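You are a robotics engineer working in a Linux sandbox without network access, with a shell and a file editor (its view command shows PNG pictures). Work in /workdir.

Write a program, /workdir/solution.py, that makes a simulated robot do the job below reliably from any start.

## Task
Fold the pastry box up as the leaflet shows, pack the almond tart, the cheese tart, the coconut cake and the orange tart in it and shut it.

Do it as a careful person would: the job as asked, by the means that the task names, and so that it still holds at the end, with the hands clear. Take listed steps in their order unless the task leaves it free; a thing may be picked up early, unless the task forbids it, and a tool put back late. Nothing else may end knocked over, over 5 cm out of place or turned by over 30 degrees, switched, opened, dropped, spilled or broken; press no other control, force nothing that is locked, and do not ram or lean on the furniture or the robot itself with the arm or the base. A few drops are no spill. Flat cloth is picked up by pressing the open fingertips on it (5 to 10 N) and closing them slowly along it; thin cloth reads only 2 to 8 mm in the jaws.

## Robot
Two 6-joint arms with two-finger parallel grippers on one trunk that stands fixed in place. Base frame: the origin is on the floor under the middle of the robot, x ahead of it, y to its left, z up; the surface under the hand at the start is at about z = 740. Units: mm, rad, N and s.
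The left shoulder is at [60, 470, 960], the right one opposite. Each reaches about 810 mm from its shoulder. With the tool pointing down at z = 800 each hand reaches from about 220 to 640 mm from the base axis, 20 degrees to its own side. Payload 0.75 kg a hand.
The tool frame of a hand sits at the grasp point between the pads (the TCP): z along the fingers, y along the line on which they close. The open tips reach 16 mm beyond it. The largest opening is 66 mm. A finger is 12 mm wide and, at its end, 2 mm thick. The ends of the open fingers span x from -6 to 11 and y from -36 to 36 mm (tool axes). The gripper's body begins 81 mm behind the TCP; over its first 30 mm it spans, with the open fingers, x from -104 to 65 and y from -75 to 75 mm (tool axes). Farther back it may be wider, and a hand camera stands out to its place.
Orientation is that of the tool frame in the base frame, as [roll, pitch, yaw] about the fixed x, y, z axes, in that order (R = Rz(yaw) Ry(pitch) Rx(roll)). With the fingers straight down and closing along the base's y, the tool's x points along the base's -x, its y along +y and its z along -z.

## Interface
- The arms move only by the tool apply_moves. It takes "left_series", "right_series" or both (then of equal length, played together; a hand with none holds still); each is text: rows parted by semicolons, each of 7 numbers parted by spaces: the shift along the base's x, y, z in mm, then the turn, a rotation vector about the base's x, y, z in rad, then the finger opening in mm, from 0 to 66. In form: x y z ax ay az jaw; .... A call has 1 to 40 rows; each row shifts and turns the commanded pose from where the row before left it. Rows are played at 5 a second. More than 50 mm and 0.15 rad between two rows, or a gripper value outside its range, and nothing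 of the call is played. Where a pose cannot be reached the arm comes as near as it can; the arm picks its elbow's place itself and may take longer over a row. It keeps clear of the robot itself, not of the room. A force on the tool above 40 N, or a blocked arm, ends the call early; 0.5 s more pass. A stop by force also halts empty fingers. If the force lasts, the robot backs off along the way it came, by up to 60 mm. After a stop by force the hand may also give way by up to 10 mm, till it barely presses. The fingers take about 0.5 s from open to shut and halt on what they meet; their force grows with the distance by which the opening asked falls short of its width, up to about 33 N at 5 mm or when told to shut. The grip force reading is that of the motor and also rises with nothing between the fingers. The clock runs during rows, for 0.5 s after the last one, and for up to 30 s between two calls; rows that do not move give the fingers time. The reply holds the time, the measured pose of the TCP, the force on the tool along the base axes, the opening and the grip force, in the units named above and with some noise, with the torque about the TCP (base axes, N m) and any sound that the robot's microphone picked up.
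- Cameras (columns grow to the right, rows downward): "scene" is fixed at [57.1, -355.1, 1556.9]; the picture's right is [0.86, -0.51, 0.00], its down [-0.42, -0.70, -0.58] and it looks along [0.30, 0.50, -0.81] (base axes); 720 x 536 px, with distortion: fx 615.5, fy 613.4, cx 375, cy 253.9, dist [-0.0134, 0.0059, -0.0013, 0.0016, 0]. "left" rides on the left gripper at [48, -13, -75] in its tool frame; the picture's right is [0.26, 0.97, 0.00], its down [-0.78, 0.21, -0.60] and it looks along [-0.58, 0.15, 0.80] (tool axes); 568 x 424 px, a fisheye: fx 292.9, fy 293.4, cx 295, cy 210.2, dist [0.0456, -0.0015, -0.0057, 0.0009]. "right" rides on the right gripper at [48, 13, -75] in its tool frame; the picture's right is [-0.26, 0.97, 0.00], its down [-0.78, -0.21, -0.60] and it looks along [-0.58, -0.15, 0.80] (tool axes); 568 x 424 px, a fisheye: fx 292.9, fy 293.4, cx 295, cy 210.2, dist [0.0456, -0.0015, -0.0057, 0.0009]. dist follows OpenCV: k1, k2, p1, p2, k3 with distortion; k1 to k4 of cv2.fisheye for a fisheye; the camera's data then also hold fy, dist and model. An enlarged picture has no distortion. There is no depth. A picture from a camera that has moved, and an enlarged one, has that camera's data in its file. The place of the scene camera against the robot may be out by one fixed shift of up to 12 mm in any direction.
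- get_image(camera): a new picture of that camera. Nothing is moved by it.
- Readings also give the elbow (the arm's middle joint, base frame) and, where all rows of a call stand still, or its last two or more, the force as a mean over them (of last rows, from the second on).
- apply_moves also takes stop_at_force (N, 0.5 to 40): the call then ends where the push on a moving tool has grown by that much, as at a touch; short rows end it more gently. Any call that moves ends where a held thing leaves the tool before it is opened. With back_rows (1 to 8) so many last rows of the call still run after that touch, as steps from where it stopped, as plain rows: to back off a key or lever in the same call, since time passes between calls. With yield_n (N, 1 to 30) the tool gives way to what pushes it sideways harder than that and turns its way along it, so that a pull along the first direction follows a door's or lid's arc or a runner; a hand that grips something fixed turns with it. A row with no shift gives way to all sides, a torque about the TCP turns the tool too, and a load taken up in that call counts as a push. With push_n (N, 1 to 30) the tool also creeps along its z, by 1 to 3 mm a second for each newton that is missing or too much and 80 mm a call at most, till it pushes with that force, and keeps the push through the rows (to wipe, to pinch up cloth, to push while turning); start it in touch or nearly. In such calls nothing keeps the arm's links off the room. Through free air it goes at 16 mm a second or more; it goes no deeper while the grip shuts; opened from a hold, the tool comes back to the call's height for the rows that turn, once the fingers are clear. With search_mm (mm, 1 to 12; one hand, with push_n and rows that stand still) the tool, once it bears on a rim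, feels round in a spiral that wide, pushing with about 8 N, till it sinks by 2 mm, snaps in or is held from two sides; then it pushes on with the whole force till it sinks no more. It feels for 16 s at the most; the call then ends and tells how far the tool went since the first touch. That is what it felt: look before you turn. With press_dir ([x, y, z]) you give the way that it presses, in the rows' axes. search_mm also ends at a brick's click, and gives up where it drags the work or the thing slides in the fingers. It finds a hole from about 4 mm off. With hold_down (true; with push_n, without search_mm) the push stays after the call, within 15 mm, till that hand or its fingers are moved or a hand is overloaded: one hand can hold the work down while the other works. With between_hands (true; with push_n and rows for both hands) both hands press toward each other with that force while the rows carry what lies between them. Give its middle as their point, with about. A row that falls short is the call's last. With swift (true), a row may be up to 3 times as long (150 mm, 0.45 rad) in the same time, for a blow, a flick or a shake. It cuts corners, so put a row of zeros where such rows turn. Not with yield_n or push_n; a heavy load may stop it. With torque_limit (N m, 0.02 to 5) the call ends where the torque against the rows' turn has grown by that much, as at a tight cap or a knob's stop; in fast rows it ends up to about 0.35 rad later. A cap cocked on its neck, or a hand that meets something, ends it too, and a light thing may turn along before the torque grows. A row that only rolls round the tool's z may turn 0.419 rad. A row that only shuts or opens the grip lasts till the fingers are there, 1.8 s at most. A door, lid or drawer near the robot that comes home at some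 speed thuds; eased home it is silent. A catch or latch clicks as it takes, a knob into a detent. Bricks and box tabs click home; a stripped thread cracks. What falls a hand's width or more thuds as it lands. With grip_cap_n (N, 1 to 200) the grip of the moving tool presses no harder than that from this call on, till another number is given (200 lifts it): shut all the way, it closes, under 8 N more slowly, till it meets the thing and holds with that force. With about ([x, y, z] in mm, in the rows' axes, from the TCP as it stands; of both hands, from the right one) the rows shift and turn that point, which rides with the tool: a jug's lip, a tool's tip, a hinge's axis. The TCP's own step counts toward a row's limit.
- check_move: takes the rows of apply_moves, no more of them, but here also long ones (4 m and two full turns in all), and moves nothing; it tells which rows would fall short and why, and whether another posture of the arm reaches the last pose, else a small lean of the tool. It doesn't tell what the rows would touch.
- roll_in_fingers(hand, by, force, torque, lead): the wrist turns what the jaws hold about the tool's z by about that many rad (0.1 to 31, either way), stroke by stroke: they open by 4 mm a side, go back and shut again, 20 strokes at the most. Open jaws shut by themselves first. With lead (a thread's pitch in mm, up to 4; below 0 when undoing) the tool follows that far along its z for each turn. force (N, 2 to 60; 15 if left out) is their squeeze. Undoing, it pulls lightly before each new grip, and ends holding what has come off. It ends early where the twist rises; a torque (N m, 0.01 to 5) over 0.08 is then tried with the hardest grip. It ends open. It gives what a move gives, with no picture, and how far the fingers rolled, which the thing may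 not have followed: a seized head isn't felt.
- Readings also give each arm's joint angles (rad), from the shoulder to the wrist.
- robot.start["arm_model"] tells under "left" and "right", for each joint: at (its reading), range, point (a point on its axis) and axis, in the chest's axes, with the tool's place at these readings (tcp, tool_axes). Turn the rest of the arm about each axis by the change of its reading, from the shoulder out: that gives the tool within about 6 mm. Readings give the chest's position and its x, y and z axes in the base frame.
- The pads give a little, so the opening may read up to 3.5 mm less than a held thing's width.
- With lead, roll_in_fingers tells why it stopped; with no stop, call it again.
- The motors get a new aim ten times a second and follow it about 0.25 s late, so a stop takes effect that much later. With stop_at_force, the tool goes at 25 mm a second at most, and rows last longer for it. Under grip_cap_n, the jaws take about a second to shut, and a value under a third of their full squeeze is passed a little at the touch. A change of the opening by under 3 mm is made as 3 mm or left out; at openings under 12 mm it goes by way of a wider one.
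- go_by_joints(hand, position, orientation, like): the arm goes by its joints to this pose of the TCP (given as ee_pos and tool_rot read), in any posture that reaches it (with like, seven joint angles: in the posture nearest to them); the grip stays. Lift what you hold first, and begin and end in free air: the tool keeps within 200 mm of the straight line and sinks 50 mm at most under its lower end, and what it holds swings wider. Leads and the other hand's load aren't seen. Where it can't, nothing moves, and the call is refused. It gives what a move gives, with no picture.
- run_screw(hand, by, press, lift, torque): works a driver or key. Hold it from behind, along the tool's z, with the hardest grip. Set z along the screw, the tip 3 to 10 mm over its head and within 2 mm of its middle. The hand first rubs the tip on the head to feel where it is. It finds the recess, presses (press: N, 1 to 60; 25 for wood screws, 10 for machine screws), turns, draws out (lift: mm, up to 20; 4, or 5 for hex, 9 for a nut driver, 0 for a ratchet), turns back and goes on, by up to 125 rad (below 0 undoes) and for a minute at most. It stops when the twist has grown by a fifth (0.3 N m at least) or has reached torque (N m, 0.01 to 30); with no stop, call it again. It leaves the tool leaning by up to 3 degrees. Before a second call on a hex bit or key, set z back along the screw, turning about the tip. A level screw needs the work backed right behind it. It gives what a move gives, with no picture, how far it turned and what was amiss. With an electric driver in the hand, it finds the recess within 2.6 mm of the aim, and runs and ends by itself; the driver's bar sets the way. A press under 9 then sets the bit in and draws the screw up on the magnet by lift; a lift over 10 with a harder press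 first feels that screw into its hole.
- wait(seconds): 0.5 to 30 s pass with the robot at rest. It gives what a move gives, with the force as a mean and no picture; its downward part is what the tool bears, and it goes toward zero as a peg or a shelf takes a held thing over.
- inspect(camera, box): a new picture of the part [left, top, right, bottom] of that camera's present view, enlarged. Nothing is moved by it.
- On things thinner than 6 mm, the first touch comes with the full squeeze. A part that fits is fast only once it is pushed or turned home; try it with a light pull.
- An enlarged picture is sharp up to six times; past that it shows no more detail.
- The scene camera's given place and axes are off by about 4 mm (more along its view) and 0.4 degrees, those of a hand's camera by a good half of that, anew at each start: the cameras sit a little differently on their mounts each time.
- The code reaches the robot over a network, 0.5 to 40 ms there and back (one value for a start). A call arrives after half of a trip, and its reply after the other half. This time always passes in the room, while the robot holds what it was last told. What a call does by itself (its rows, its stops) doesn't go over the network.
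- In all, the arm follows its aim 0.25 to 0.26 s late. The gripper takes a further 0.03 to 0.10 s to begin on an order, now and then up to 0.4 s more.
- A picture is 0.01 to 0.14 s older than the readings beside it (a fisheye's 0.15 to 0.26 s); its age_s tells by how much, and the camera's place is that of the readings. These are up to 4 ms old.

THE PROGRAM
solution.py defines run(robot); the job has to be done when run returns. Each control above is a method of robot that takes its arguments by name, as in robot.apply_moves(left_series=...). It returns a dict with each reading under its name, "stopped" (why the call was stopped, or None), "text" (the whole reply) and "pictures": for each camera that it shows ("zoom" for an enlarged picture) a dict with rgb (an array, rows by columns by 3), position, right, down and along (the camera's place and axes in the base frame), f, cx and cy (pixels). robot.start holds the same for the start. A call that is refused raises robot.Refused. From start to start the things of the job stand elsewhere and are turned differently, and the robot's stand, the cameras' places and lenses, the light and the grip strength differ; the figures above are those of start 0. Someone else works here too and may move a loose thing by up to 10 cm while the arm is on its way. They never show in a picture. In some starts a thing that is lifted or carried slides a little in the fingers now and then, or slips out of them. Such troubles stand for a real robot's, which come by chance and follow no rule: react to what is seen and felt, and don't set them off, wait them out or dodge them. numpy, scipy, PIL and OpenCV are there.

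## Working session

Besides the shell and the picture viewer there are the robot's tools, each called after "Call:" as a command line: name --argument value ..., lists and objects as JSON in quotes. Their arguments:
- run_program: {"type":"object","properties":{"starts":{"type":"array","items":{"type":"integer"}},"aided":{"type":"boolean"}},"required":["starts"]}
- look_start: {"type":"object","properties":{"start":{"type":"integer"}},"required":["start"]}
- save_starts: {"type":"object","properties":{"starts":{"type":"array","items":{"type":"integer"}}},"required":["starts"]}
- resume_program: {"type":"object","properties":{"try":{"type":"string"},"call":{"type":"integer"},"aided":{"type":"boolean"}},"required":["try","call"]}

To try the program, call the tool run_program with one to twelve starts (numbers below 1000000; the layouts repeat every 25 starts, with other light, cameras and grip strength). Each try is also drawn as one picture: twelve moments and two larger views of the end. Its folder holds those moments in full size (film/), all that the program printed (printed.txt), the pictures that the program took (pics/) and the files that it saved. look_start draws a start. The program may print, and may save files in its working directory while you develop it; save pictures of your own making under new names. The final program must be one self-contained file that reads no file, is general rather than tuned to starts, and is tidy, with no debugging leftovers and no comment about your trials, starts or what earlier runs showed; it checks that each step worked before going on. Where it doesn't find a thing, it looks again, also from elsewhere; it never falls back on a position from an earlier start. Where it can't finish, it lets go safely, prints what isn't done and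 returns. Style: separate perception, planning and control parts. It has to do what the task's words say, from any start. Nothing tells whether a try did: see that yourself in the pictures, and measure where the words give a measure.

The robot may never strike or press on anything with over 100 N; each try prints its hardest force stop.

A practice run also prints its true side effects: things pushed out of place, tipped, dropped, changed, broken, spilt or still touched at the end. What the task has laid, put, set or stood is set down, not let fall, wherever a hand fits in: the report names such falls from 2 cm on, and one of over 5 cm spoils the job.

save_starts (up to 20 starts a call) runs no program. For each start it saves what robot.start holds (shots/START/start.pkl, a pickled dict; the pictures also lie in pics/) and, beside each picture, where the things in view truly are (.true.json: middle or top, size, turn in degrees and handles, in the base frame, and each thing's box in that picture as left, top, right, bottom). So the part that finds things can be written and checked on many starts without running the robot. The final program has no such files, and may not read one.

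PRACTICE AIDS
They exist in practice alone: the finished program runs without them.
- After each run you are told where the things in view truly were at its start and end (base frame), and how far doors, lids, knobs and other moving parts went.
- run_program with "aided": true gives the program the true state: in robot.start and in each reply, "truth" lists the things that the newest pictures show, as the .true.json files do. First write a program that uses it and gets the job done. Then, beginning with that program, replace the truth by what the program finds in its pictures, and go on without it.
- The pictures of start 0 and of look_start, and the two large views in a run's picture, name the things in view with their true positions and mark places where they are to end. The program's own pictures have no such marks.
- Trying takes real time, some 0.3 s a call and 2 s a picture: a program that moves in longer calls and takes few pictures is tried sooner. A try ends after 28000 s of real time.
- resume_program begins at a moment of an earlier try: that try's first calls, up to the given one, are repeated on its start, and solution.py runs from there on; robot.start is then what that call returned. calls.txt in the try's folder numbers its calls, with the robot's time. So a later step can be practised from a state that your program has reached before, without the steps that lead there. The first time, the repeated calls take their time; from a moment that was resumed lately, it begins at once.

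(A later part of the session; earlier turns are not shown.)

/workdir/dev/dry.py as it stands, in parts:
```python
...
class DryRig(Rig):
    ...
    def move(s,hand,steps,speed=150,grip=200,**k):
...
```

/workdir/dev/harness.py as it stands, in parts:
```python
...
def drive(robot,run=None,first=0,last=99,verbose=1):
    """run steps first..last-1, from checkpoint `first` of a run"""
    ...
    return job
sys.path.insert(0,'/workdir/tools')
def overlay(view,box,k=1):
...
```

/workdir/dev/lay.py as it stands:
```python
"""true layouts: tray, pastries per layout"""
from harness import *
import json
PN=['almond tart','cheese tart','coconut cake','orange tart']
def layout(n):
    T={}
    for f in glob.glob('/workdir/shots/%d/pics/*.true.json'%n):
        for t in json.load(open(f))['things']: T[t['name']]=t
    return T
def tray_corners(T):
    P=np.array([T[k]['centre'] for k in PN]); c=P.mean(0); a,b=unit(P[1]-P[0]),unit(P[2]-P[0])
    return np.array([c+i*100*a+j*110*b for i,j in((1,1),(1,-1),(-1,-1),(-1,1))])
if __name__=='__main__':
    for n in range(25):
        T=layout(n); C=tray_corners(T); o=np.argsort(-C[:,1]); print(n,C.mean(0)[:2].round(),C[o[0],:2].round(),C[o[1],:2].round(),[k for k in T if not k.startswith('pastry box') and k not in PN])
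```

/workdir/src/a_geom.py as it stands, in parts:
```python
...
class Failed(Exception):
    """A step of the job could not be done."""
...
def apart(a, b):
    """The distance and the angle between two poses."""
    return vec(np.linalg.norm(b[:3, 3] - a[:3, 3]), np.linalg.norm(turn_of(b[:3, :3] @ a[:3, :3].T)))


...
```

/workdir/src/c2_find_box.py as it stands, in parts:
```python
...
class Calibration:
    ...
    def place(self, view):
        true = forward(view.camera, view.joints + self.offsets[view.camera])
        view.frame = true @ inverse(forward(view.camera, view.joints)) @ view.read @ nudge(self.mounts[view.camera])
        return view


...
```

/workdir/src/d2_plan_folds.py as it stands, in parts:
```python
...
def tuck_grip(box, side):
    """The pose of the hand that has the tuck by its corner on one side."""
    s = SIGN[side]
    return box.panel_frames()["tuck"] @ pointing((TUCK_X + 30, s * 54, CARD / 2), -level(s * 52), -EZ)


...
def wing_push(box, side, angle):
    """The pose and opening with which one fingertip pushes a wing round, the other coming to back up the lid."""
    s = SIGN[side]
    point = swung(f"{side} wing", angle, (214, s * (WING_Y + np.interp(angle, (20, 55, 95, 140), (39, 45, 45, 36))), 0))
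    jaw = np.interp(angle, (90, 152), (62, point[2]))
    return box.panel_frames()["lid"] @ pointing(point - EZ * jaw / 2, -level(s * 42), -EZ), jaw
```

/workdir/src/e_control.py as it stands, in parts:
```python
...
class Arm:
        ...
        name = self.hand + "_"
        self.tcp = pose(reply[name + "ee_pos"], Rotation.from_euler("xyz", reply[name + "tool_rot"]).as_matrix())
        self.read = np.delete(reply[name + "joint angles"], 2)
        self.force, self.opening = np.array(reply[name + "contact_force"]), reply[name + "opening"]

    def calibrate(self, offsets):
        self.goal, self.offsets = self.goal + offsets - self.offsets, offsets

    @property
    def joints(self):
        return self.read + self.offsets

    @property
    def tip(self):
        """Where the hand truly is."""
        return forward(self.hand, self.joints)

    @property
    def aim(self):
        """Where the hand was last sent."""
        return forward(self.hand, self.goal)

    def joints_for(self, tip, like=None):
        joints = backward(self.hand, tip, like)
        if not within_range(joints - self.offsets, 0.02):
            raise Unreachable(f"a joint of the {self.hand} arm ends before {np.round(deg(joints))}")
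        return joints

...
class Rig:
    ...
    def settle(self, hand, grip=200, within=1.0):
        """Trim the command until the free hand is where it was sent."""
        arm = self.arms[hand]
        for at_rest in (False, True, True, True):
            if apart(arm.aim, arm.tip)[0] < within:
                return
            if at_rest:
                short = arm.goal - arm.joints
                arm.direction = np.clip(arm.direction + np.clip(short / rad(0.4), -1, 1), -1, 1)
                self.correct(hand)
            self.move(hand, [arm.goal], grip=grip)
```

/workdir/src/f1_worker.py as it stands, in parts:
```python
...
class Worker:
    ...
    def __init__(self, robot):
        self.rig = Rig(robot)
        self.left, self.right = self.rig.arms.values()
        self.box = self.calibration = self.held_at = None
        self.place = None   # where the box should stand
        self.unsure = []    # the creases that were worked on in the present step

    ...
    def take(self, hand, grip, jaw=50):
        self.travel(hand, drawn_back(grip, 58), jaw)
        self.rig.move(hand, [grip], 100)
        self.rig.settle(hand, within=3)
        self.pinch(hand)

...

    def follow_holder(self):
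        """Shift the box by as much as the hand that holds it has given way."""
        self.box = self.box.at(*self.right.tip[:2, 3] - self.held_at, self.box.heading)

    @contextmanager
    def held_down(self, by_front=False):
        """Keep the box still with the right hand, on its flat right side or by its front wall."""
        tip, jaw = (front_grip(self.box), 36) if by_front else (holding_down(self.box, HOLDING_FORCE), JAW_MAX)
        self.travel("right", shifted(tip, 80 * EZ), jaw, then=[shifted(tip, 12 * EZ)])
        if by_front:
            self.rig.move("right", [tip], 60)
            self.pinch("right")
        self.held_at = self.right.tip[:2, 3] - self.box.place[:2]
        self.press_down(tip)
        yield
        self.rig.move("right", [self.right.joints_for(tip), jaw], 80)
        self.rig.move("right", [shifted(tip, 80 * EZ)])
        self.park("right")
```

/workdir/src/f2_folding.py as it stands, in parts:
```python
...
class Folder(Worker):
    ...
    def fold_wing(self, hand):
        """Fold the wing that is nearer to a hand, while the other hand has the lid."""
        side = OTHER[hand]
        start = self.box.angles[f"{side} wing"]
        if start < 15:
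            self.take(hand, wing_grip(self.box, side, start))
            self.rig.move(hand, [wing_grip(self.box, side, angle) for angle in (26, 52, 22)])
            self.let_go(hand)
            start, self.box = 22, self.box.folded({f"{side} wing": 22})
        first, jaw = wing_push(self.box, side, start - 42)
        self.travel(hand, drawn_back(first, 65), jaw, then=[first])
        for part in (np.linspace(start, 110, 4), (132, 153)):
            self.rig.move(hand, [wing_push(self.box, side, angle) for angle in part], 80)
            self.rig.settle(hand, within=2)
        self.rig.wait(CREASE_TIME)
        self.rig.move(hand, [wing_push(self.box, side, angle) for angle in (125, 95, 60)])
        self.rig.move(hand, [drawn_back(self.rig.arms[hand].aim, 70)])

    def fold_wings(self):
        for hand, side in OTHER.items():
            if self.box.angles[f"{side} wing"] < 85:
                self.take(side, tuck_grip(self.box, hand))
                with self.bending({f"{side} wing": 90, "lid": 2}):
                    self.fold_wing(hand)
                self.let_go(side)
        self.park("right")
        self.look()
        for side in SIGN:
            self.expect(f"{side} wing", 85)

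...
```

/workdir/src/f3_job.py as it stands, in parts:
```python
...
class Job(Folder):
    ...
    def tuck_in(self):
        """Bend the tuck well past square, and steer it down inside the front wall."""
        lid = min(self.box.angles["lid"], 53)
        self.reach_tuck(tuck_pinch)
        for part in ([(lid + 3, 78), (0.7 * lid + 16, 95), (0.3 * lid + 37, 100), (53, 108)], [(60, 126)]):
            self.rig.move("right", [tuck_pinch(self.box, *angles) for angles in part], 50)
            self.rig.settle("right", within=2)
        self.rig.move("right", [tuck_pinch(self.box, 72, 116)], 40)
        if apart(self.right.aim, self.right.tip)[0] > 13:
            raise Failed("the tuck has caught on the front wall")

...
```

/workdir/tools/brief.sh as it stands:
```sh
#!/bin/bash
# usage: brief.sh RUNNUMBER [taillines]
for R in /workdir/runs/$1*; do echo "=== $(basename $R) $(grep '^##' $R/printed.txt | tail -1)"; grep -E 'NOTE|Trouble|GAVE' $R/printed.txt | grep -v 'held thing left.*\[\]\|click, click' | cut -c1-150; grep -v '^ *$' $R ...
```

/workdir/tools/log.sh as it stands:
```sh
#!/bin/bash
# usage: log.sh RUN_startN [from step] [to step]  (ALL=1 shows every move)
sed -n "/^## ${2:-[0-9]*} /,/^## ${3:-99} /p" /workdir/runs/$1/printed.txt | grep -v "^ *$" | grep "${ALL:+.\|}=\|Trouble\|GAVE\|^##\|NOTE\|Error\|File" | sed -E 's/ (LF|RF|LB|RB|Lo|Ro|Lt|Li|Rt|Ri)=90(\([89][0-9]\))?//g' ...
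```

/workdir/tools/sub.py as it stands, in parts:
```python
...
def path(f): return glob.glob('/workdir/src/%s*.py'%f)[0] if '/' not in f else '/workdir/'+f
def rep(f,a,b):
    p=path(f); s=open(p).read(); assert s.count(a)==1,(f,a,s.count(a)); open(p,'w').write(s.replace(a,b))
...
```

```bash
cd /workdir && for r in 073_start10 073_start1 073_start4 073_start5 073_start8 073_start13 072_start6 072_start17; do W=70 tools/log.sh $r 11 12 | grep LOOK | tail -1; done; grep -n "wing" src/b_box.py; sed -n 1,40p src/b_box.py
```

```text
  351 LOOK 0.77 [ 364.2  201.9 -194.5] [362. 205. 166.] F=89 B=92(90) 
  442 LOOK 0.78 [ 347.8  199.2 -193.4] [352. 202. 167.] F=90 B=90 lid=
  349 LOOK 0.85 [ 361.3  200.7 -194. ] [366. 201. 166.] F=89 B=91 lid=
  350 LOOK 0.79 [ 356.2  193.3 -195.6] [352. 195. 165.] F=90 B=90 lid=
  353 LOOK 0.79 [ 356.6  191.7 -194.5] [352. 194. 166.] F=91 B=90 lid=
  357 LOOK 0.81 [ 355.7  199.9 -193.5] [360. 199. 166.] F=89 B=90 lid=
  341 LOOK 0.75 [ 361.2  195.4 -194.3] [359. 197. 166.] F=90 B=90 0.4s
  348 LOOK 0.85 [ 360.   191.7 -194.1] [363. 196. 167.] F=89 B=91(90) 
43:    wing = np.array([(130.5, WING_Y), (250, WING_Y), (232.5, WING_EDGE), (186, WING_EDGE),
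48:        panels[f"{side} wing"] = Panel("lid", (0, s * WING_Y), s * EX, wing * (1, s))
91:        return side in SIGN and part != ["wing"] and self.angles[f"{side} top"] == 90
# ---------------------------------------------------------------------------
# The box: rigid panels joined by creases. Its frame lies on the table under the
# middle of the floor, with x toward the lid and y to the left.
# ---------------------------------------------------------------------------

TABLE, CARD, RIM = 740.0, 2.8, 64.0
WALL_X, LID_X, TUCK_X, FRONT_EDGE, TUCK_EDGE = 66.4, 127.6, 256.6, -127.2, 310.5
EAR_Y, OUTER_Y, TOP_Y, INNER_Y, WING_Y = 90.0, 93.2, 154.3, 161.0, 82.0
EAR_EDGE, SIDE_EDGE, WING_EDGE, TAB_X = 152.3, 219.8, 134.0, 35.0
SIGN, END = {"left": 1, "right": -1}, {"back": 1, "front": -1}


class Panel:
    """A panel's outline in the flat blank, and the crease that joins it to its parent."""

    def __init__(self, parent, pivot, axis, outline):
        self.parent, self.axis = parent, axis
        self.pivot = vec(*pivot, CARD / 2)
        flat = np.array(outline, float)
        x, y = flat.T
        self.outline = flat if np.sum(x * np.roll(y, -1) - y * np.roll(x, -1)) > 0 else flat[::-1]
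        self.sides = ConvexHull(flat).equations

    def outside(self, points):
        """About how far points of the flat blank lie outside this panel; below zero within it."""
        return (points[..., :2] @ self.sides[:, :2].T + self.sides[:, 2]).max(-1)


def make_panels():
    def both(half):
        return half + [(x, -y) for x, y in half[::-1] if y]

    panels = {
        "floor": Panel(None, (0, 0), EZ, both([(WALL_X, OUTER_Y), (-WALL_X, OUTER_Y)])),
        "front": Panel("floor", (-WALL_X, 0), EY, both(
            [(-WALL_X, EAR_Y), (FRONT_EDGE, EAR_Y), (FRONT_EDGE, 10.5), (-120, 7.5), (-116.7, 0)])),
        "back": Panel("floor", (WALL_X, 0), -EY, both([(LID_X, EAR_Y), (WALL_X, EAR_Y)])),
        "lid": Panel("back", (LID_X, 0), -EY, both([(TUCK_X, WING_Y), (LID_X, WING_Y)])),
        "tuck": Panel("lid", (TUCK_X, 0), -EY, both(
            [(TUCK_EDGE, 58), (308, 67.5), (301, 75), (291, 77.6), (TUCK_X, 77.6)])),
```

```bash
cd /workdir && cat > /tmp/e1.py <<'EOF'
import sys; sys.path.insert(0,'/workdir/tools')
from sub import *
rep('f1','self.box = self.calibration = self.held_at = None','self.box = self.calibration = self.holder = self.held_at = None')
rep('f1','''    def follow_holder(self):
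        """Shift the box by as much as the hand that holds it has given way."""
        self.box = self.box.at(*self.right.tip[:2, 3] - self.held_at, self.box.heading)
''','''    def held_by(self, hand):
        self.holder = self.rig.arms[hand]
        self.held_at = self.holder.tip[:2, 3] - self.box.place[:2]

    def follow_holder(self):
        """Shift the box by as much as the hand that holds it has given way."""
        self.box = self.box.at(*self.holder.tip[:2, 3] - self.held_at, self.box.heading)
''')
rep('f1','        self.held_at = self.right.tip[:2, 3] - self.box.place[:2]\n        self.press_down','        self.held_by("right")\n        self.press_down')
rep('f2','''        for part in (np.linspace(start, 110, 4), (132, 153)):
            self.rig.move(hand, [wing_push(self.box, side, angle) for angle in part], 80)
            self.rig.settle(hand, within=2)
''','''        at_rest = self.box
        for part in ((25, 45, 60), (72,), (84,)):
            self.rig.move(hand, [wing_push(self.box, side, max(angle, start)) for angle in part], 80)
            self.follow_holder()
        for self.box, part in ((self.box, (97, 110)), (at_rest, (132, 153))):
            self.rig.move(hand, [wing_push(self.box, side, angle) for angle in part], 80)
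            if self.rig.arms[hand].shortfall > 14:
                raise Failed(f"the {side} wing does not give")
            self.rig.settle(hand, within=2)
''')
rep('f2','''        for self.box, part in ((self.box, (97, 110)), (at_rest, (132, 153))):
            self.rig.move(hand, [wing_push(self.box, side, angle) for angle in part], 80)
            if self.rig.arms[hand].shortfall > 14:
                raise Failed(f"the {side} wing does not give")
            self.rig.settle(hand, within=2)
''','''        for part in ((97, 110), (132, 153)):
            self.rig.move(hand, [wing_push(self.box, side, angle) for angle in part], 80)
            if self.rig.arms[hand].shortfall > 14:
                raise Failed(f"the {side} wing does not give")
            self.rig.settle(hand, within=2)
            self.box = at_rest
''')
rep('f2','''                self.take(side, tuck_grip(self.box, hand))
''','''                self.take(side, tuck_grip(self.box, hand))
                self.held_by(side)
''')
rep('e_','''    def joints_for(self, tip, like=None):''','''    @property
    def shortfall(self):
        return apart(self.aim, self.tip)[0]

    def joints_for(self, tip, like=None):''')
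rep('e_','if apart(arm.aim, arm.tip)[0] < within:','if arm.shortfall < within:')
rep('f3','if apart(self.right.aim, self.right.tip)[0] > 13:','if self.right.shortfall > 13:')
rep('d2','(20, 55, 95, 140), (39, 45, 45, 36)','(20, 55, 95, 140), (39, 43, 41, 36)')
EOF
python3 /tmp/e1.py; for r in 073_start1 073_start4 073_start5 073_start8; do ALL=1 W=100 tools/log.sh $r 12 13 | grep "j5[3-7]\.\|j[12][0-9]\.[0-9]" | grep -v "j29.9" | cut -c1-48 | paste -sd' ' | sed 's/  */ /g'; done; time tools/py dev/dry.py 99 11 14 2>&1 | tail -30
```

```text
 452 l [55 -74 148] e[-2 -5 -2] F12 j55.6 box=( 453 l [55 -74 148] e[-2 -5 -2] F11 j55.6 454 l [56 -71 149] e[-1 -2 -0] F12 j55.6 Rw=11 455 l [57 -69 150] e[0 -0 0] F7 j55.6 Rw=120.1 456 l [62 -50 150] e[0 1 1] F12 j17.8 box=(357 457 wait l [63 -49 150] e[1 2 1] F7 j17.6 470 r [47 72 146] e[-3 3 -2] F17 j55.6 box=(35 471 r [47 72 146] e[-3 3 -2] F15 j55.6 472 r [46 70 147] e[-4 1 -1] F16 j55.6 Lw=104. 473 r [49 67 150] e[-1 -2 2] F4 j55.6 Lw=108.7 474 r [50 68 149] e[-0 -1 0] F6 j55.6 475 r [52 53 146] e[-2 3 -2] F20 j19.1 box=(35 476 r [52 53 147] e[-2 2 -2] F19 j18.9 477 r [53 51 147] e[-2 1 -1] F20 j18.9 Lw=149. 478 r [53 50 149] e[-1 -0 1] F18 j18.9 
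 360 l [53 -74 149] e[-2 -5 -0] F12 j55.8 box=( 361 l [53 -74 149] e[-2 -5 -0] F12 j55.8 362 l [55 -71 149] e[-1 -2 -0] F8 j55.8 Rw=118 363 l [60 -51 150] e[0 -0 1] F12 j17.1 box=(37 364 wait l [61 -50 149] e[1 1 0] F8 j20.1 378 r [46 71 146] e[-2 2 -2] F20 j55.8 box=(36 379 r [46 71 147] e[-2 2 -2] F20 j55.8 380 r [47 71 146] e[-2 2 -2] F18 j55.8 381 r [49 67 149] e[-0 -2 1] F13 j55.8 Lw=109. 382 r [51 51 148] e[-2 0 -1] F23 j19.5 Lw=150. 383 r [51 50 148] e[-2 -0 -0] F23 j19.2 384 r [51 50 149] e[-2 -1 1] F22 j19.5 385 r [51 51 147] e[-2 -0 -1] F8 j19.5 
 362 l [44 -147 188] e[-0 -1 -2] F6 j29.8 Rw=20 364 l [55 -74 149] e[-2 -5 -1] F12 j55.5 box=( 365 l [54 -74 149] e[-3 -5 -1] F11 j55.5 366 l [56 -71 150] e[-1 -2 1] F12 j55.7 Rw=116 367 l [56 -69 150] e[-1 -0 1] F7 j55.5 Rw=118. 368 l [61 -50 148] e[0 0 -1] F13 j17.5 box=(35 369 wait l [63 -50 148] e[2 1 -1] F8 j17.5 372 r [73 105 258] e[0 2 -2] F17 j29.8 box=(35 380 r [34 147 185] e[-0 1 -3] F17 j29.8 382 r [49 73 144] e[-1 4 -5] F20 j54.9 box=(35 383 r [49 72 144] e[-1 3 -4] F20 j54.9 384 r [48 69 147] e[-2 0 -1] F19 j54.9 Lw=110. 385 r [52 51 147] e[-2 1 -2] F23 j17.7 Lw=154. 386 r [52 51 146] e[-2 1 -3] F22 j17.5 387 r [53 51 147] e[-1 0 -2] F2 j17.7 388 r [53 50 147] e[-1 -1 -2] F24 j17.7 389 r [54 51 147] e[-0 0 -2] F27 j17.7 393 l [58 -102 257] e[1 1 -2] F8 j29.8 
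 364 l [55 -73 149] e[-2 -4 -0] F12 j55.4 box=( 365 l [55 -73 149] e[-2 -4 -0] F12 j55.4 366 l [56 -70 150] e[-0 -1 0] F4 j55.7 Rw=118. 367 l [61 -52 148] e[-0 -2 -1] F10 j19.4 box=( 368 wait l [62 -51 149] e[1 -1 -1] F7 j19.4 381 r [50 72 146] e[-1 3 -2] F18 j55.4 box=(35 382 r [49 72 146] e[-1 3 -2] F18 j55.4 383 r [49 69 148] e[-1 0 -1] F17 j55.4 Lw=108. 384 r [51 52 148] e[-3 1 -1] F20 j18.0 Lw=152. 385 r [51 52 147] e[-3 1 -1] F19 j17.7 386 r [53 50 148] e[-1 -1 -0] F19 j17.7 Lw=154
layout 11
layout 14
t 875.5000000000002
real	0m24.214s
user	0m24.321s
sys	0m0.059s
```

```bash
cd /workdir && grep "== ck 12" runs/073_start10/printed.txt && cat > solution.py <<'EOF'
import sys; sys.path.insert(0,'/workdir/dev')
from harness import *
@guarded
def run(robot):
    job=drive(robot)
EOF
```

```text
== ck 12 call 351 t 706.6
```

Call:
run_program --starts '[10,11,12,14,16,18,19,21]' --aided true

```text
start 10: the program ran to its end; ended at 1324 s after 692 calls; force stops 0; side effects: none; picture: runs/074_start10/film.png
truly, at the start (base frame, mm): pastry box middle [317.0, 126.0, 741.0], turned -70.0 degrees; almond tart middle [247.0, -181.0, 755.0], turned 12.0 degrees; pastry box inside top [320.0, 127.0, 743.0], turned -70.0 degrees; cheese tart middle [265.0, -269.0, 755.0], turned 52.0 degrees; coconut cake middle [345.0, -160.0, 755.0], turned 92.0 degrees; orange tart middle [363.0, -248.0, 755.0], turned 132.0 degrees; pastry box right outer wall middle [359.0, 9.0, 741.0], turned to 0.0 degrees (shut 90.0, open 0.0); pastry box right wall top middle [370.0, -23.0, 741.0], turned to 0.0 degrees (shut 90.0, open 0.0); pastry box right back ear middle [447.0, 45.0, 741.0], turned to 0.0 degrees (shut 90.0, open 0.0); pastry box back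 wall middle [408.0, 158.0, 741.0], turned to -0.0 degrees (shut 90.0, open 0.0); red staff t-shirt middle [388.0, -437.0, 784.0], its own corners (two of the hem, then the upper outer ends) [[379.0, -343.0, 744.0], [407.0, -447.0, 742.0], [258.0, -356.0, 752.0], [447.0, -367.0, 741.0]], the middle of its top edge [355.0, -548.0, 745.0], 12% lying open; pastry box right front ear middle [267.0, -20.0, 741.0], turned to -0.0 degrees (shut 90.0, open 0.0); pastry box front wall middle [226.0, 93.0, 741.0], turned to 0.0 degrees (shut 90.0, open 0.0); pastry box right inner wall middle [381.0, -54.0, 741.0], turned to 0.0 degrees (shut 90.0, open 0.0); small baking tray middle [305.0, -215.0, 745.0], turned -78.0 degrees; pastry box left outer wall middle [275.0, 242.0, 741.0], turned to 0.0 degrees (shut 90.0, open 0.0)
truly, at the end (base frame, mm): pastry box middle [321.0, 70.0, 741.0], turned 0.0 degrees; almond tart middle [352.0, 49.0, 754.0], turned -85.0 degrees; pastry box inside top [321.0, 74.0, 743.0], turned 0.0 degrees; cheese tart middle [290.0, 48.0, 754.0], turned 14.0 degrees; coconut cake middle [354.0, 109.0, 754.0], turned 82.0 degrees; red staff t-shirt middle [388.0, -437.0, 784.0], its own corners (two of the hem, then the upper outer ends) [[379.0, -343.0, 744.0], [407.0, -447.0, 742.0], [258.0, -356.0, 752.0], [447.0, -367.0, 741.0]], the middle of its top edge [355.0, -548.0, 745.0], 12% lying open; small baking tray middle [305.0, -215.0, 745.0], turned -78.0 degrees
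truly, parts that move: pastry box right outer wall turns from 90 (shut) to 0 (open) degrees: 0 at the start, -0.2 to 90.4 on the way, 89.6 at the end; pastry box right wall top turns from 90 (shut) to 0 (open) degrees: 0 at the start, -0.2 to 99.4 on the way, 92.9 at the end; pastry box right back ear turns from 90 (shut) to 0 (open) degrees: 0 at the start, -27.8 to 147.2 on the way, 89.6 at the end; pastry box back wall turns from 90 (shut) to 0 (open) degrees: -0 at the start, -0 to 148 on the way, 91.2 at the end; pastry box right front ear turns from 90 (shut) to 0 (open) degrees: -0 at the start, -27.7 to 146.3 on the way, 89.6 at the end; pastry box front wall turns from 90 (shut) to 0 (open) degrees: 0 at the start, -0.1 to 147.7 on the way, 89.2 at the end; pastry box right inner wall turns from 90 (shut) to 0 (open) degrees: 0 at the start, 0 to 110.7 on the way, 86.4 at the end; pastry box left outer wall turns from 90 (shut) to 0 (open) degrees: 0 at the start, 0 to 90.4 on the way, 89.6 at the end

start 11: the program ran to its end; ended at 1150 s after 651 calls; force stops 0; side effects: none; picture: runs/074_start11/film.png
truly, at the start (base frame, mm): pastry box middle [394.0, 248.0, 741.0], turned -79.0 degrees; almond tart middle [399.0, -73.0, 755.0], turned -7.0 degrees; pastry box inside top [398.0, 249.0, 743.0], turned -79.0 degrees; cheese tart middle [388.0, -163.0, 755.0], turned 33.0 degrees; coconut cake middle [498.0, -85.0, 755.0], turned 73.0 degrees; orange tart middle [487.0, -175.0, 755.0], turned 113.0 degrees; small baking tray middle [443.0, -124.0, 745.0], turned -97.0 degrees; red staff t-shirt middle [438.0, -387.0, 784.0], its own corners (two of the hem, then the upper outer ends) [[429.0, -293.0, 744.0], [457.0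, -397.0, 742.0], [308.0, -306.0, 752.0], [497.0, -317.0, 741.0]], the middle of its top edge [405.0, -498.0, 745.0], 12% lying open; pastry box right inner wall middle [429.0, 61.0, 741.0], turned to 0.0 degrees (shut 90.0, open 0.0); pastry box right front ear middle [322.0, 113.0, 741.0], turned to -0.0 degrees (shut 90.0, open 0.0); pastry box front wall middle [299.0, 231.0, 741.0], turned to 0.0 degrees (shut 90.0, open 0.0); pastry box right outer wall middle [417.0, 127.0, 741.0], turned to 0.0 degrees (shut 90.0, open 0.0); pastry box right wall top middle [423.0, 93.0, 741.0], turned to 0.0 degrees (shut 90.0, open 0.0); pastry box right back ear middle [510.0, 148.0, 741.0], turned to 0.0 degrees (shut 90.0, open 0.0); pastry box left front ear middle [278.0, 349.0, 741.0], turned to -0.0 degrees (shut 90.0, open 0.0); pastry box back wall middle [490.0, 266.0, 741.0], turned to -0.0 degrees (shut 90.0, open 0.0)
truly, at the end (base frame, mm): pastry box middle [302.0, 87.0, 741.0], turned -5.0 degrees; pastry box inside top [302.0, 91.0, 743.0], turned -5.0 degrees; orange tart middle [332.0, 61.0, 754.0], turned 159.0 degrees; red staff t-shirt middle [438.0, -387.0, 784.0], its own corners (two of the hem, then the upper outer ends) [[429.0, -293.0, 744.0], [457.0, -397.0, 742.0], [308.0, -306.0, 752.0], [497.0, -317.0, 741.0]], the middle of its top edge [405.0, -498.0, 745.0], 12% lying open
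truly, parts that move: pastry box right inner wall turns from 90 (shut) to 0 (open) degrees: 0 at the start, 0 to 110.4 on the way, 86.4 at the end; pastry box right front ear turns from 90 (shut) to 0 (open) degrees: -0 at the start, -35 to 150.4 on the way, 89.6 at the end; pastry box front wall turns from 90 (shut) to 0 (open) degrees: 0 at the start, -0.1 to 149.9 on the way, 89.2 at the end; pastry box right outer wall turns from 90 (shut) to 0 (open) degrees: 0 at the start, -1.5 to 90.4 on the way, 89.6 at the end; pastry box right wall top turns from 90 (shut) to 0 (open) degrees: 0 at the start, -0.2 to 99.4 on the way, 92.9 at the end; pastry box right back ear turns from 90 (shut) to 0 (open) degrees: 0 at the start, -33.9 to 145.1 on the way, 89.6 at the end; pastry box left front ear turns from 90 (shut) to 0 (open) degrees: -0 at the start, -35.9 to 148 on the way, 89.6 at the end; pastry box back wall turns from 90 (shut) to 0 (open) degrees: -0 at the start, -0 to 149.5 on the way, 91.2 at the end

start 12: the program ran to its end; ended at 1154 s after 641 calls; force stops 0; side effects: none; picture: runs/074_start12/film.png
truly, at the start (base frame, mm): pastry box middle [370.0, 218.0, 741.0], turned -67.0 degrees; almond tart middle [325.0, -68.0, 755.0], turned -4.0 degrees; pastry box inside top [374.0, 219.0, 743.0], turned -67.0 degrees; cheese tart middle [319.0, -157.0, 755.0], turned 36.0 degrees; coconut cake middle [425.0, -74.0, 755.0], turned 76.0 degrees; orange tart middle [419.0, -164.0, 755.0], turned 116.0 degrees; pastry box front wall middle [281.0, 180.0, 741.0], turned to 0.0 degrees (shut 90.0, open 0.0); small baking tray middle [372.0, -116.0, 745.0], turned -94.0 degrees; pastry box back wall middle [460.0, 255.0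, 741.0], turned to -0.0 degrees (shut 90.0, open 0.0); pastry box right outer wall middle [418.0, 103.0, 741.0], turned to 0.0 degrees (shut 90.0, open 0.0); pastry box left outer wall middle [322.0, 332.0, 741.0], turned to 0.0 degrees (shut 90.0, open 0.0); pastry box right front ear middle [328.0, 70.0, 741.0], turned to -0.0 degrees (shut 90.0, open 0.0); pastry box right wall top middle [431.0, 72.0, 741.0], turned to 0.0 degrees (shut 90.0, open 0.0); pastry box right back ear middle [505.0, 144.0, 741.0], turned to 0.0 degrees (shut 90.0, open 0.0); pastry box left front ear middle [235.0, 291.0, 741.0], turned to -0.0 degrees (shut 90.0, open 0.0); pastry box left back ear middle [412.0, 365.0, 741.0], turned to 0.0 degrees (shut 90.0, open 0.0)
truly, at the end (base frame, mm): pastry box middle [324.0, 90.0, 741.0], turned -5.0 degrees; almond tart middle [292.0, 131.0, 754.0], turned -4.0 degrees; pastry box inside top [325.0, 94.0, 743.0], turned -5.0 degrees; cheese tart middle [287.0, 71.0, 754.0], turned 79.0 degrees; red staff t-shirt middle [438.0, -387.0, 784.0], its own corners (two of the hem, then the upper outer ends) [[429.0, -293.0, 744.0], [457.0, -397.0, 742.0], [308.0, -306.0, 752.0], [497.0, -317.0, 741.0]], the middle of its top edge [405.0, -498.0, 745.0], 12% lying open
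truly, parts that move: pastry box front wall turns from 90 (shut) to 0 (open) degrees: 0 at the start, 0 to 149.9 on the way, 89.2 at the end; pastry box back wall turns from 90 (shut) to 0 (open) degrees: -0 at the start, -0.3 to 147.5 on the way, 91.2 at the end; pastry box right outer wall turns from 90 (shut) to 0 (open) degrees: 0 at the start, -1.9 to 90.4 on the way, 89.6 at the end; pastry box left outer wall turns from 90 (shut) to 0 (open) degrees: 0 at the start, -0.3 to 90.4 on the way, 89.6 at the end; pastry box right front ear turns from 90 (shut) to 0 (open) degrees: -0 at the start, -34.7 to 150.5 on the way, 89.6 at the end; pastry box right wall top turns from 90 (shut) to 0 (open) degrees: 0 at the start, -0.2 to 99 on the way, 92.9 at the end; pastry box right back ear turns from 90 (shut) to 0 (open) degrees: 0 at the start, -27.7 to 140.1 on the way, 89.6 at the end; pastry box left front ear turns from 90 (shut) to 0 (open) degrees: -0 at the start, -35.5 to 148.2 on the way, 89.6 at the end

start 14: the program ran to its end; ended at 1305 s after 712 calls; force stops 0; side effects: none; picture: runs/074_start14/film.png
truly, at the start (base frame, mm): pastry box middle [307.0, 248.0, 741.0], turned -121.0 degrees; almond tart middle [331.0, -102.0, 755.0], turned 0.0 degrees; pastry box inside top [310.0, 246.0, 743.0], turned -121.0 degrees; cheese tart middle [331.0, -192.0, 755.0], turned 40.0 degrees; coconut cake middle [431.0, -102.0, 755.0], turned 80.0 degrees; orange tart middle [431.0, -192.0, 755.0], turned 120.0 degrees; pastry box left back ear middle [450.0, 302.0, 741.0], turned to 0.0 degrees (shut 90.0, open 0.0); pastry box back wall middle [390.0, 198.0, 741.0], turned to -0.0 degrees (shut 90.0, open 0.0); pastry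 box left lid wing middle [527.0, 238.0, 741.0], turned to 0.0 degrees (shut 90.0, open 0.0); pastry box left outer wall middle [371.0, 354.0, 741.0], turned to 0.0 degrees (shut 90.0, open 0.0); pastry box lid middle [472.0, 149.0, 741.0], turned to 0.0 degrees (shut 90.0, open 0.0); pastry box left wall top middle [388.0, 383.0, 741.0], turned to 0.0 degrees (shut 90.0, open 0.0); pastry box left inner wall middle [405.0, 412.0, 741.0], turned to 0.0 degrees (shut 90.0, open 0.0); pastry box tuck flap middle [550.0, 102.0, 741.0], turned to -0.0 degrees (shut 90.0, open 0.0); small baking tray middle [381.0, -147.0, 745.0], turned -90.0 degrees; pastry box left front ear middle [286.0, 400.0, 741.0], turned to -0.0 degrees (shut 90.0, open 0.0)
truly, at the end (base frame, mm): pastry box middle [340.0, 72.0, 741.0], turned 0.0 degrees; almond tart middle [369.0, 48.0, 754.0], turned 28.0 degrees; pastry box inside top [340.0, 76.0, 743.0], turned 0.0 degrees; coconut cake middle [370.0, 108.0, 754.0], turned 71.0 degrees; orange tart middle [307.0, 110.0, 754.0], turned 142.0 degrees; red staff t-shirt middle [388.0, -387.0, 784.0], its own corners (two of the hem, then the upper outer ends) [[379.0, -293.0, 744.0], [407.0, -397.0, 742.0], [258.0, -306.0, 752.0], [447.0, -317.0, 741.0]], the middle of its top edge [355.0, -498.0, 745.0], 12% lying open; small baking tray middle [381.0, -147.0, 745.0], turned -90.0 degrees
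truly, parts that move: pastry box left back ear turns from 90 (shut) to 0 (open) degrees: 0 at the start, -38.9 to 151.9 on the way, 89.6 at the end; pastry box back wall turns from 90 (shut) to 0 (open) degrees: -0 at the start, -0 to 150.5 on the way, 91.2 at the end; pastry box left lid wing turns from 90 (shut) to 0 (open) degrees: 0 at the start, -0.2 to 158.3 on the way, 92.9 at the end; pastry box left outer wall turns from 90 (shut) to 0 (open) degrees: 0 at the start, 0 to 90.4 on the way, 89.6 at the end; pastry box lid turns from 90 (shut) to 0 (open) degrees: 0 at the start, -36.7 to 90.8 on the way, 90.8 at the end; pastry box left wall top turns from 90 (shut) to 0 (open) degrees: 0 at the start, 0 to 98.8 on the way, 81.8 at the end; pastry box left inner wall turns from 90 (shut) to 0 (open) degrees: 0 at the start, 0 to 108.7 on the way, 97.5 at the end; pastry box tuck flap turns from 90 (shut) to 0 (open) degrees: -0 at the start, -1.3 to 117.5 on the way, 88.8 at the end

start 16: the program ran to its end; ended at 1216 s after 648 calls; force stops 0; side effects: none; picture: runs/074_start16/film.png
truly, at the start (base frame, mm): pastry box middle [320.0, 123.0, 741.0], turned -83.0 degrees; almond tart middle [280.0, -298.0, 755.0], turned 96.0 degrees; pastry box inside top [324.0, 124.0, 743.0], turned -83.0 degrees; cheese tart middle [370.0, -289.0, 755.0], turned 136.0 degrees; coconut cake middle [270.0, -198.0, 755.0], turned 176.0 degrees; orange tart middle [359.0, -189.0, 755.0], turned -144.0 degrees; small baking tray middle [320.0, -244.0, 745.0], turned 6.0 degrees; pastry box right outer wall middle [335.0, 0.0, 741.0], turned to 0.0 degrees (shut 90.0, open 0.0); pastry box right front ear middle [239.0, -7.0, 741.0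], turned to -0.0 degrees (shut 90.0, open 0.0); pastry box right wall top middle [339.0, -34.0, 741.0], turned to 0.0 degrees (shut 90.0, open 0.0); pastry box right inner wall middle [343.0, -67.0, 741.0], turned to 0.0 degrees (shut 90.0, open 0.0); pastry box front wall middle [224.0, 112.0, 741.0], turned to 0.0 degrees (shut 90.0, open 0.0); pastry box right back ear middle [429.0, 16.0, 741.0], turned to 0.0 degrees (shut 90.0, open 0.0); pastry box back wall middle [417.0, 135.0, 741.0], turned to -0.0 degrees (shut 90.0, open 0.0); red staff t-shirt middle [388.0, -487.0, 784.0], its own corners (two of the hem, then the upper outer ends) [[379.0, -393.0, 744.0], [407.0, -497.0, 742.0], [258.0, -406.0, 752.0], [447.0, -417.0, 741.0]], the middle of its top edge [355.0, -598.0, 745.0], 12% lying open; pastry box left front ear middle [211.0, 231.0, 741.0], turned to -0.0 degrees (shut 90.0, open 0.0)
truly, at the end (base frame, mm): pastry box middle [327.0, 69.0, 741.0], turned 2.0 degrees; almond tart middle [294.0, 41.0, 754.0], turned -142.0 degrees; pastry box inside top [327.0, 73.0, 743.0], turned 2.0 degrees; coconut cake middle [358.0, 46.0, 754.0], turned 120.0 degrees; orange tart middle [361.0, 108.0, 754.0], turned -149.0 degrees; red staff t-shirt middle [388.0, -487.0, 784.0], its own corners (two of the hem, then the upper outer ends) [[379.0, -393.0, 744.0], [407.0, -497.0, 742.0], [258.0, -406.0, 752.0], [447.0, -417.0, 741.0]], the middle of its top edge [355.0, -598.0, 745.0], 12% lying open; small baking tray middle [320.0, -244.0, 745.0], turned 6.0 degrees
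truly, parts that move: pastry box right outer wall turns from 90 (shut) to 0 (open) degrees: 0 at the start, -1.2 to 90.1 on the way, 89.6 at the end; pastry box right front ear turns from 90 (shut) to 0 (open) degrees: -0 at the start, -35.7 to 149.6 on the way, 89.6 at the end; pastry box right wall top turns from 90 (shut) to 0 (open) degrees: 0 at the start, -0.2 to 98.8 on the way, 93.2 at the end; pastry box right inner wall turns from 90 (shut) to 0 (open) degrees: 0 at the start, 0 to 109.5 on the way, 86.1 at the end; pastry box front wall turns from 90 (shut) to 0 (open) degrees: 0 at the start, 0 to 150.1 on the way, 89.1 at the end; pastry box right back ear turns from 90 (shut) to 0 (open) degrees: 0 at the start, -55.9 to 140 on the way, 89.6 at the end; pastry box back wall turns from 90 (shut) to 0 (open) degrees: -0 at the start, -0.1 to 155.3 on the way, 91.3 at the end; pastry box left front ear turns from 90 (shut) to 0 (open) degrees: -0 at the start, -36.4 to 149 on the way, 89.6 at the end

start 18: the program ran to its end; ended at 1432 s after 803 calls; force stops 2, the hardest at 40 N; side effects: none; picture: runs/074_start18/film.png
truly, at the start (base frame, mm): pastry box middle [337.0, 141.0, 741.0], turned -116.0 degrees; almond tart middle [423.0, -168.0, 755.0], turned -66.0 degrees; pastry box inside top [341.0, 139.0, 743.0], turned -116.0 degrees; cheese tart middle [341.0, -204.0, 755.0], turned -26.0 degrees; coconut cake middle [463.0, -260.0, 755.0], turned 14.0 degrees; orange tart middle [381.0, -296.0, 755.0], turned 54.0 degrees; small baking tray middle [402.0, -232.0, 745.0], turned -156.0 degrees; pastry box right outer wall middle [282.0, 30.0, 741.0], turned to 0.0 degrees (shut 90.0, open 0.0); pastry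 box right wall top middle [267.0, -1.0, 741.0], turned to 0.0 degrees (shut 90.0, open 0.0); pastry box right front ear middle [198.0, 76.0, 741.0], turned to -0.0 degrees (shut 90.0, open 0.0); pastry box right inner wall middle [253.0, -31.0, 741.0], turned to 0.0 degrees (shut 90.0, open 0.0); pastry box right back ear middle [370.0, -9.0, 741.0], turned to 0.0 degrees (shut 90.0, open 0.0); pastry box front wall middle [250.0, 184.0, 741.0], turned to 0.0 degrees (shut 90.0, open 0.0); pastry box back wall middle [424.0, 98.0, 741.0], turned to -0.0 degrees (shut 90.0, open 0.0); pastry box right lid wing middle [465.0, -39.0, 741.0], turned to 0.0 degrees (shut 90.0, open 0.0); red staff t-shirt middle [388.0, -487.0, 784.0], its own corners (two of the hem, then the upper outer ends) [[379.0, -393.0, 744.0], [407.0, -497.0, 742.0], [258.0, -406.0, 752.0], [447.0, -417.0, 741.0]], the middle of its top edge [355.0, -598.0, 745.0], 12% lying open
truly, at the end (base frame, mm): pastry box middle [329.0, 75.0, 741.0], turned 0.0 degrees; almond tart middle [360.0, 109.0, 754.0], turned -70.0 degrees; pastry box inside top [329.0, 79.0, 743.0], turned 0.0 degrees; coconut cake middle [359.0, 52.0, 754.0], turned 71.0 degrees; red staff t-shirt middle [388.0, -487.0, 784.0], its own corners (two of the hem, then the upper outer ends) [[379.0, -393.0, 744.0], [407.0, -497.0, 742.0], [258.0, -406.0, 752.0], [447.0, -417.0, 741.0]], the middle of its top edge [355.0, -598.0, 745.0], 12% lying open; small baking tray middle [402.0, -232.0, 745.0], turned -156.0 degrees
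truly, parts that move: pastry box right outer wall turns from 90 (shut) to 0 (open) degrees: 0 at the start, -0.9 to 90.4 on the way, 89.6 at the end; pastry box right wall top turns from 90 (shut) to 0 (open) degrees: 0 at the start, -0.2 to 99.3 on the way, 93.2 at the end; pastry box right front ear turns from 90 (shut) to 0 (open) degrees: -0 at the start, -42.9 to 149.6 on the way, 89.6 at the end; pastry box right inner wall turns from 90 (shut) to 0 (open) degrees: 0 at the start, 0 to 109.3 on the way, 86.1 at the end; pastry box right back ear turns from 90 (shut) to 0 (open) degrees: 0 at the start, -39.4 to 140.9 on the way, 89.6 at the end; pastry box front wall turns from 90 (shut) to 0 (open) degrees: 0 at the start, 0 to 151.9 on the way, 89.2 at the end; pastry box back wall turns from 90 (shut) to 0 (open) degrees: -0 at the start, -0 to 150.8 on the way, 91.2 at the end; pastry box right lid wing turns from 90 (shut) to 0 (open) degrees: 0 at the start, -2.5 to 159 on the way, 94.7 at the end

start 19: the program ran to its end; ended at 1142 s after 628 calls; force stops 0; side effects: none; picture: runs/074_start19/film.png
truly, at the start (base frame, mm): pastry box middle [340.0, 333.0, 741.0], turned -117.0 degrees; almond tart middle [310.0, -197.0, 755.0], turned 86.0 degrees; pastry box inside top [344.0, 331.0, 743.0], turned -117.0 degrees; cheese tart middle [400.0, -203.0, 755.0], turned 126.0 degrees; coconut cake middle [316.0, -97.0, 755.0], turned 166.0 degrees; orange tart middle [406.0, -103.0, 755.0], turned -154.0 degrees; pastry box back wall middle [427.0, 289.0, 741.0], turned to -0.0 degrees (shut 90.0, open 0.0); pastry box right back ear middle [371.0, 183.0, 741.0], turned to 0.0 degrees (shut 90.0, open 0.0); pastry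 box lid middle [511.0, 245.0, 741.0], turned to 0.0 degrees (shut 90.0, open 0.0); pastry box right outer wall middle [284.0, 223.0, 741.0], turned to 0.0 degrees (shut 90.0, open 0.0); pastry box left back ear middle [480.0, 396.0, 741.0], turned to 0.0 degrees (shut 90.0, open 0.0); pastry box right lid wing middle [465.0, 151.0, 741.0], turned to 0.0 degrees (shut 90.0, open 0.0); pastry box right wall top middle [268.0, 193.0, 741.0], turned to 0.0 degrees (shut 90.0, open 0.0); pastry box left outer wall middle [397.0, 443.0, 741.0], turned to 0.0 degrees (shut 90.0, open 0.0); pastry box left lid wing middle [561.0, 337.0, 741.0], turned to 0.0 degrees (shut 90.0, open 0.0); pastry box front wall middle [254.0, 377.0, 741.0], turned to 0.0 degrees (shut 90.0, open 0.0)
truly, at the end (base frame, mm): pastry box middle [326.0, 70.0, 741.0], turned -1.0 degrees; almond tart middle [283.0, 45.0, 754.0], turned 127.0 degrees; pastry box inside top [326.0, 74.0, 743.0], turned -1.0 degrees; coconut cake middle [293.0, 107.0, 754.0], turned 170.0 degrees; red staff t-shirt middle [388.0, -387.0, 784.0], its own corners (two of the hem, then the upper outer ends) [[379.0, -293.0, 744.0], [407.0, -397.0, 742.0], [258.0, -306.0, 752.0], [447.0, -317.0, 741.0]], the middle of its top edge [355.0, -498.0, 745.0], 12% lying open; small baking tray middle [358.0, -150.0, 745.0], turned -4.0 degrees
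truly, parts that move: pastry box back wall turns from 90 (shut) to 0 (open) degrees: -0 at the start, -0 to 153.6 on the way, 91.1 at the end; pastry box right back ear turns from 90 (shut) to 0 (open) degrees: 0 at the start, -49.6 to 147.5 on the way, 89.6 at the end; pastry box lid turns from 90 (shut) to 0 (open) degrees: 0 at the start, -34.7 to 91 on the way, 90.9 at the end; pastry box right outer wall turns from 90 (shut) to 0 (open) degrees: 0 at the start, -0.1 to 90.4 on the way, 89.6 at the end; pastry box left back ear turns from 90 (shut) to 0 (open) degrees: 0 at the start, -49.8 to 150.2 on the way, 89.6 at the end; pastry box right lid wing turns from 90 (shut) to 0 (open) degrees: 0 at the start, -0.9 to 159.6 on the way, 95 at the end; pastry box right wall top turns from 90 (shut) to 0 (open) degrees: 0 at the start, -0.2 to 99.1 on the way, 92.8 at the end; pastry box left outer wall turns from 90 (shut) to 0 (open) degrees: 0 at the start, -0.1 to 90.4 on the way, 89.6 at the end

start 21: the program ran to its end; ended at 1152 s after 649 calls; force stops 0; side effects: none; picture: runs/074_start21/film.png
truly, at the start (base frame, mm): pastry box middle [354.0, 265.0, 741.0], turned -115.0 degrees; almond tart middle [426.0, -189.0, 755.0], turned 177.0 degrees; pastry box inside top [358.0, 263.0, 743.0], turned -115.0 degrees; cheese tart middle [431.0, -100.0, 755.0], turned -143.0 degrees; coconut cake middle [326.0, -184.0, 755.0], turned -103.0 degrees; orange tart middle [331.0, -94.0, 755.0], turned -63.0 degrees; small baking tray middle [378.0, -142.0, 745.0], turned 87.0 degrees; pastry box back wall middle [442.0, 224.0, 741.0], turned to -0.0 degrees (shut 90.0, open 0.0); pastry box right outer wall middle [301.0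, 153.0, 741.0], turned to 0.0 degrees (shut 90.0, open 0.0); pastry box right back ear middle [390.0, 116.0, 741.0], turned to 0.0 degrees (shut 90.0, open 0.0); pastry box right wall top middle [287.0, 122.0, 741.0], turned to 0.0 degrees (shut 90.0, open 0.0); pastry box front wall middle [267.0, 306.0, 741.0], turned to 0.0 degrees (shut 90.0, open 0.0); pastry box right inner wall middle [273.0, 92.0, 741.0], turned to 0.0 degrees (shut 90.0, open 0.0); pastry box right front ear middle [217.0, 197.0, 741.0], turned to -0.0 degrees (shut 90.0, open 0.0); pastry box lid middle [528.0, 183.0, 741.0], turned to 0.0 degrees (shut 90.0, open 0.0); pastry box right lid wing middle [485.0, 88.0, 741.0], turned to 0.0 degrees (shut 90.0, open 0.0)
truly, at the end (base frame, mm): pastry box middle [332.0, 68.0, 741.0], turned -1.0 degrees; almond tart middle [363.0, 41.0, 754.0], turned -136.0 degrees; pastry box inside top [332.0, 72.0, 743.0], turned -1.0 degrees; coconut cake middle [297.0, 45.0, 754.0], turned -56.0 degrees; orange tart middle [300.0, 106.0, 754.0], turned -59.0 degrees; red staff t-shirt middle [438.0, -387.0, 784.0], its own corners (two of the hem, then the upper outer ends) [[429.0, -293.0, 744.0], [457.0, -397.0, 742.0], [308.0, -306.0, 752.0], [497.0, -317.0, 741.0]], the middle of its top edge [405.0, -498.0, 745.0], 12% lying open; small baking tray middle [379.0, -142.0, 745.0], turned 87.0 degrees
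truly, parts that move: pastry box back wall turns from 90 (shut) to 0 (open) degrees: -0 at the start, -0 to 151.3 on the way, 91.3 at the end; pastry box right outer wall turns from 90 (shut) to 0 (open) degrees: 0 at the start, -0.1 to 90.4 on the way, 89.6 at the end; pastry box right back ear turns from 90 (shut) to 0 (open) degrees: 0 at the start, -41.2 to 141.5 on the way, 89.6 at the end; pastry box right wall top turns from 90 (shut) to 0 (open) degrees: 0 at the start, -0.2 to 99.1 on the way, 93.2 at the end; pastry box front wall turns from 90 (shut) to 0 (open) degrees: 0 at the start, 0 to 150.3 on the way, 89.1 at the end; pastry box right inner wall turns from 90 (shut) to 0 (open) degrees: 0 at the start, 0 to 110.1 on the way, 86.1 at the end; pastry box right front ear turns from 90 (shut) to 0 (open) degrees: -0 at the start, -36.7 to 149.5 on the way, 89.6 at the end; pastry box lid turns from 90 (shut) to 0 (open) degrees: 0 at the start, -33.5 to 90.8 on the way, 90.8 at the end
```

```bash
cd /workdir && cp -r src bak/src_074 && tools/brief.sh 074 2>&1 | cut -c1-170
```

```text
=== 074_start10 ## 19 shutting the box
Trouble in folding the wings: the crease of the right wing stands at 81 degrees.
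Trouble in folding the wings: the crease of the left wing stands at 85 degrees.
  683 r [-63 11 120] e[-2 -1 3] F9 j65.8 
  684 l [123 -1 80] e[1 -0 1] F12 j66.0 
  691 LOOK 0.73 [ 322.7   68.3 -270.3] [321.  70.  90.] F=86(89) B=92 lid=90 tuck=90 LF=90 RF=90 LB=90 RB=90 Lo=90 Lt=90(93) Li=90(87) Ro=90 Rt=90(93) Ri=90(86) Lw=86(89)
== ck 20 call 692 t 1324.3
=== 074_start11 ## 19 shutting the box
  640 r [-62 12 124] e[1 -0 6] F7 j65.9 
  641 l [119 -1 84] e[-3 1 5] F12 j65.5 
  650 LOOK 0.70 [ 309.7   88.7 -275.1] [302.  87.  85.] F=87(89) B=93(91) lid=85(91) tuck=90 LF=90 RF=90 LB=90 RB=90 Lo=90 Lt=90(84) Li=90(95) Ro=90 Rt=90(93) Ri=90(86) L
== ck 20 call 651 t 1149.6
=== 074_start12 ## 19 shutting the box
  630 r [-62 9 124] e[2 -1 6] F8 j66.0 
  631 l [117 -7 85] e[-2 -5 5] F13 j66.0 
  640 LOOK 0.64 [ 323.4   90.8 -274.6] [324.  90.  85.] F=87(89) B=94(91) lid=84(91) tuck=90 LF=90 RF=90 LB=90 RB=90 Lo=90 Lt=90(82) Li=90(97) Ro=90 Rt=90(93) Ri=90(86) L
== ck 20 call 641 t 1153.8
=== 074_start14 ## 19 shutting the box
Trouble in squaring the front wall: the crease of the front stands at 80 degrees.
Trouble in folding the wings: the crease of the right wing stands at 66 degrees.
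  701 r [-62 9 123] e[1 -0 6] F9 j66.0 
  702 l [118 -3 85] e[-4 -3 5] F12 j66.0 
  711 LOOK 0.73 [ 333.9   75.3 -270.4] [340.  72.  90.] F=90 B=91 lid=92 tuck=90 LF=90 RF=90 LB=90 RB=90 Lo=90 Lt=90(82) Li=90(98) Ro=90 Rt=90(93) Ri=90(86) Lw=91(93) Rw=
== ck 20 call 712 t 1305.0
=== 074_start16 ## 19 shutting the box
  639 r [-62 10 118] e[-1 -0 -0] F7 j65.9 
  640 l [119 1 80] e[-2 2 0] F12 j65.5 
  647 LOOK 0.72 [ 321.    70.3 -268.3] [327.  69.  92.] F=89 B=92 lid=89 tuck=90 LF=90 RF=90 LB=90 RB=90 Lo=90 Lt=90(82) Li=90(98) Ro=90 Rt=90(93) Ri=90(86) Lw=93 Rw=94 5
== ck 20 call 648 t 1215.6
=== 074_start18 ## 19 shutting the box
Trouble in squaring the back wall: the crease of the back stands at 72 degrees.
  call 331 NOTE stopped in row 1 (left hand): the force on the tool passed its limit at 40 N (the readings []
Trouble in folding the left side: a move ended early (stopped in row 1 (left hand): the force on the tool passed its limit at 40 N (the readings are f
  call 359 NOTE stopped in row 1 (left hand): the force on the tool passed its limit at 40 N (the readings []
Trouble in folding the left side: a move ended early (stopped in row 1 (left hand): the force on the tool passed its limit at 40 N (the readings are f
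Trouble in packing the cheese tart: the fingers do not have the pastry.
  794 r [-63 9 117] e[-4 1 -0] F8 j65.5 
  795 l [123 4 78] e[2 4 -1] F11 j65.5 
  802 LOOK 0.80 [ 327.3   72.8 -270.5] [329.  75.  90.] F=87(89) B=92 lid=89 tuck=90 LF=90 RF=90 LB=90 RB=90 Lo=90 Lt=90(83) Li=90(96) Ro=90 Rt=90(93) Ri=90(86) Lw=91 Rw=
== ck 20 call 803 t 1431.8
=== 074_start19 ## 19 shutting the box
  619 r [-62 13 120] e[-2 0 2] F9 j66.0 
  620 l [122 -2 78] e[-0 -1 -2] F12 j66.0 
  627 LOOK 0.80 [ 318.4   70.1 -271.3] [326.  70.  89.] F=87(89) B=94(91) lid=87(91) tuck=90 LF=90 RF=90 LB=90 RB=90 Lo=90 Lt=90(93) Li=90(86) Ro=90 Rt=90(93) Ri=90(86) L
== ck 20 call 628 t 1142.3
=== 074_start21 ## 19 shutting the box
  638 r [-63 6 123] e[2 -1 6] F8 j66.0 
  639 l [117 -3 83] e[-3 -2 4] F12 j66.0 
  648 LOOK 0.76 [ 324.4   69.7 -271. ] [332.  68.  89.] F=87(89) B=92 lid=91 tuck=90 LF=90 RF=90 LB=90 RB=90 Lo=90 Lt=90(83) Li=90(96) Ro=90 Rt=90(93) Ri=90(86) Lw=91 Rw=
== ck 20 call 649 t 1151.8
```

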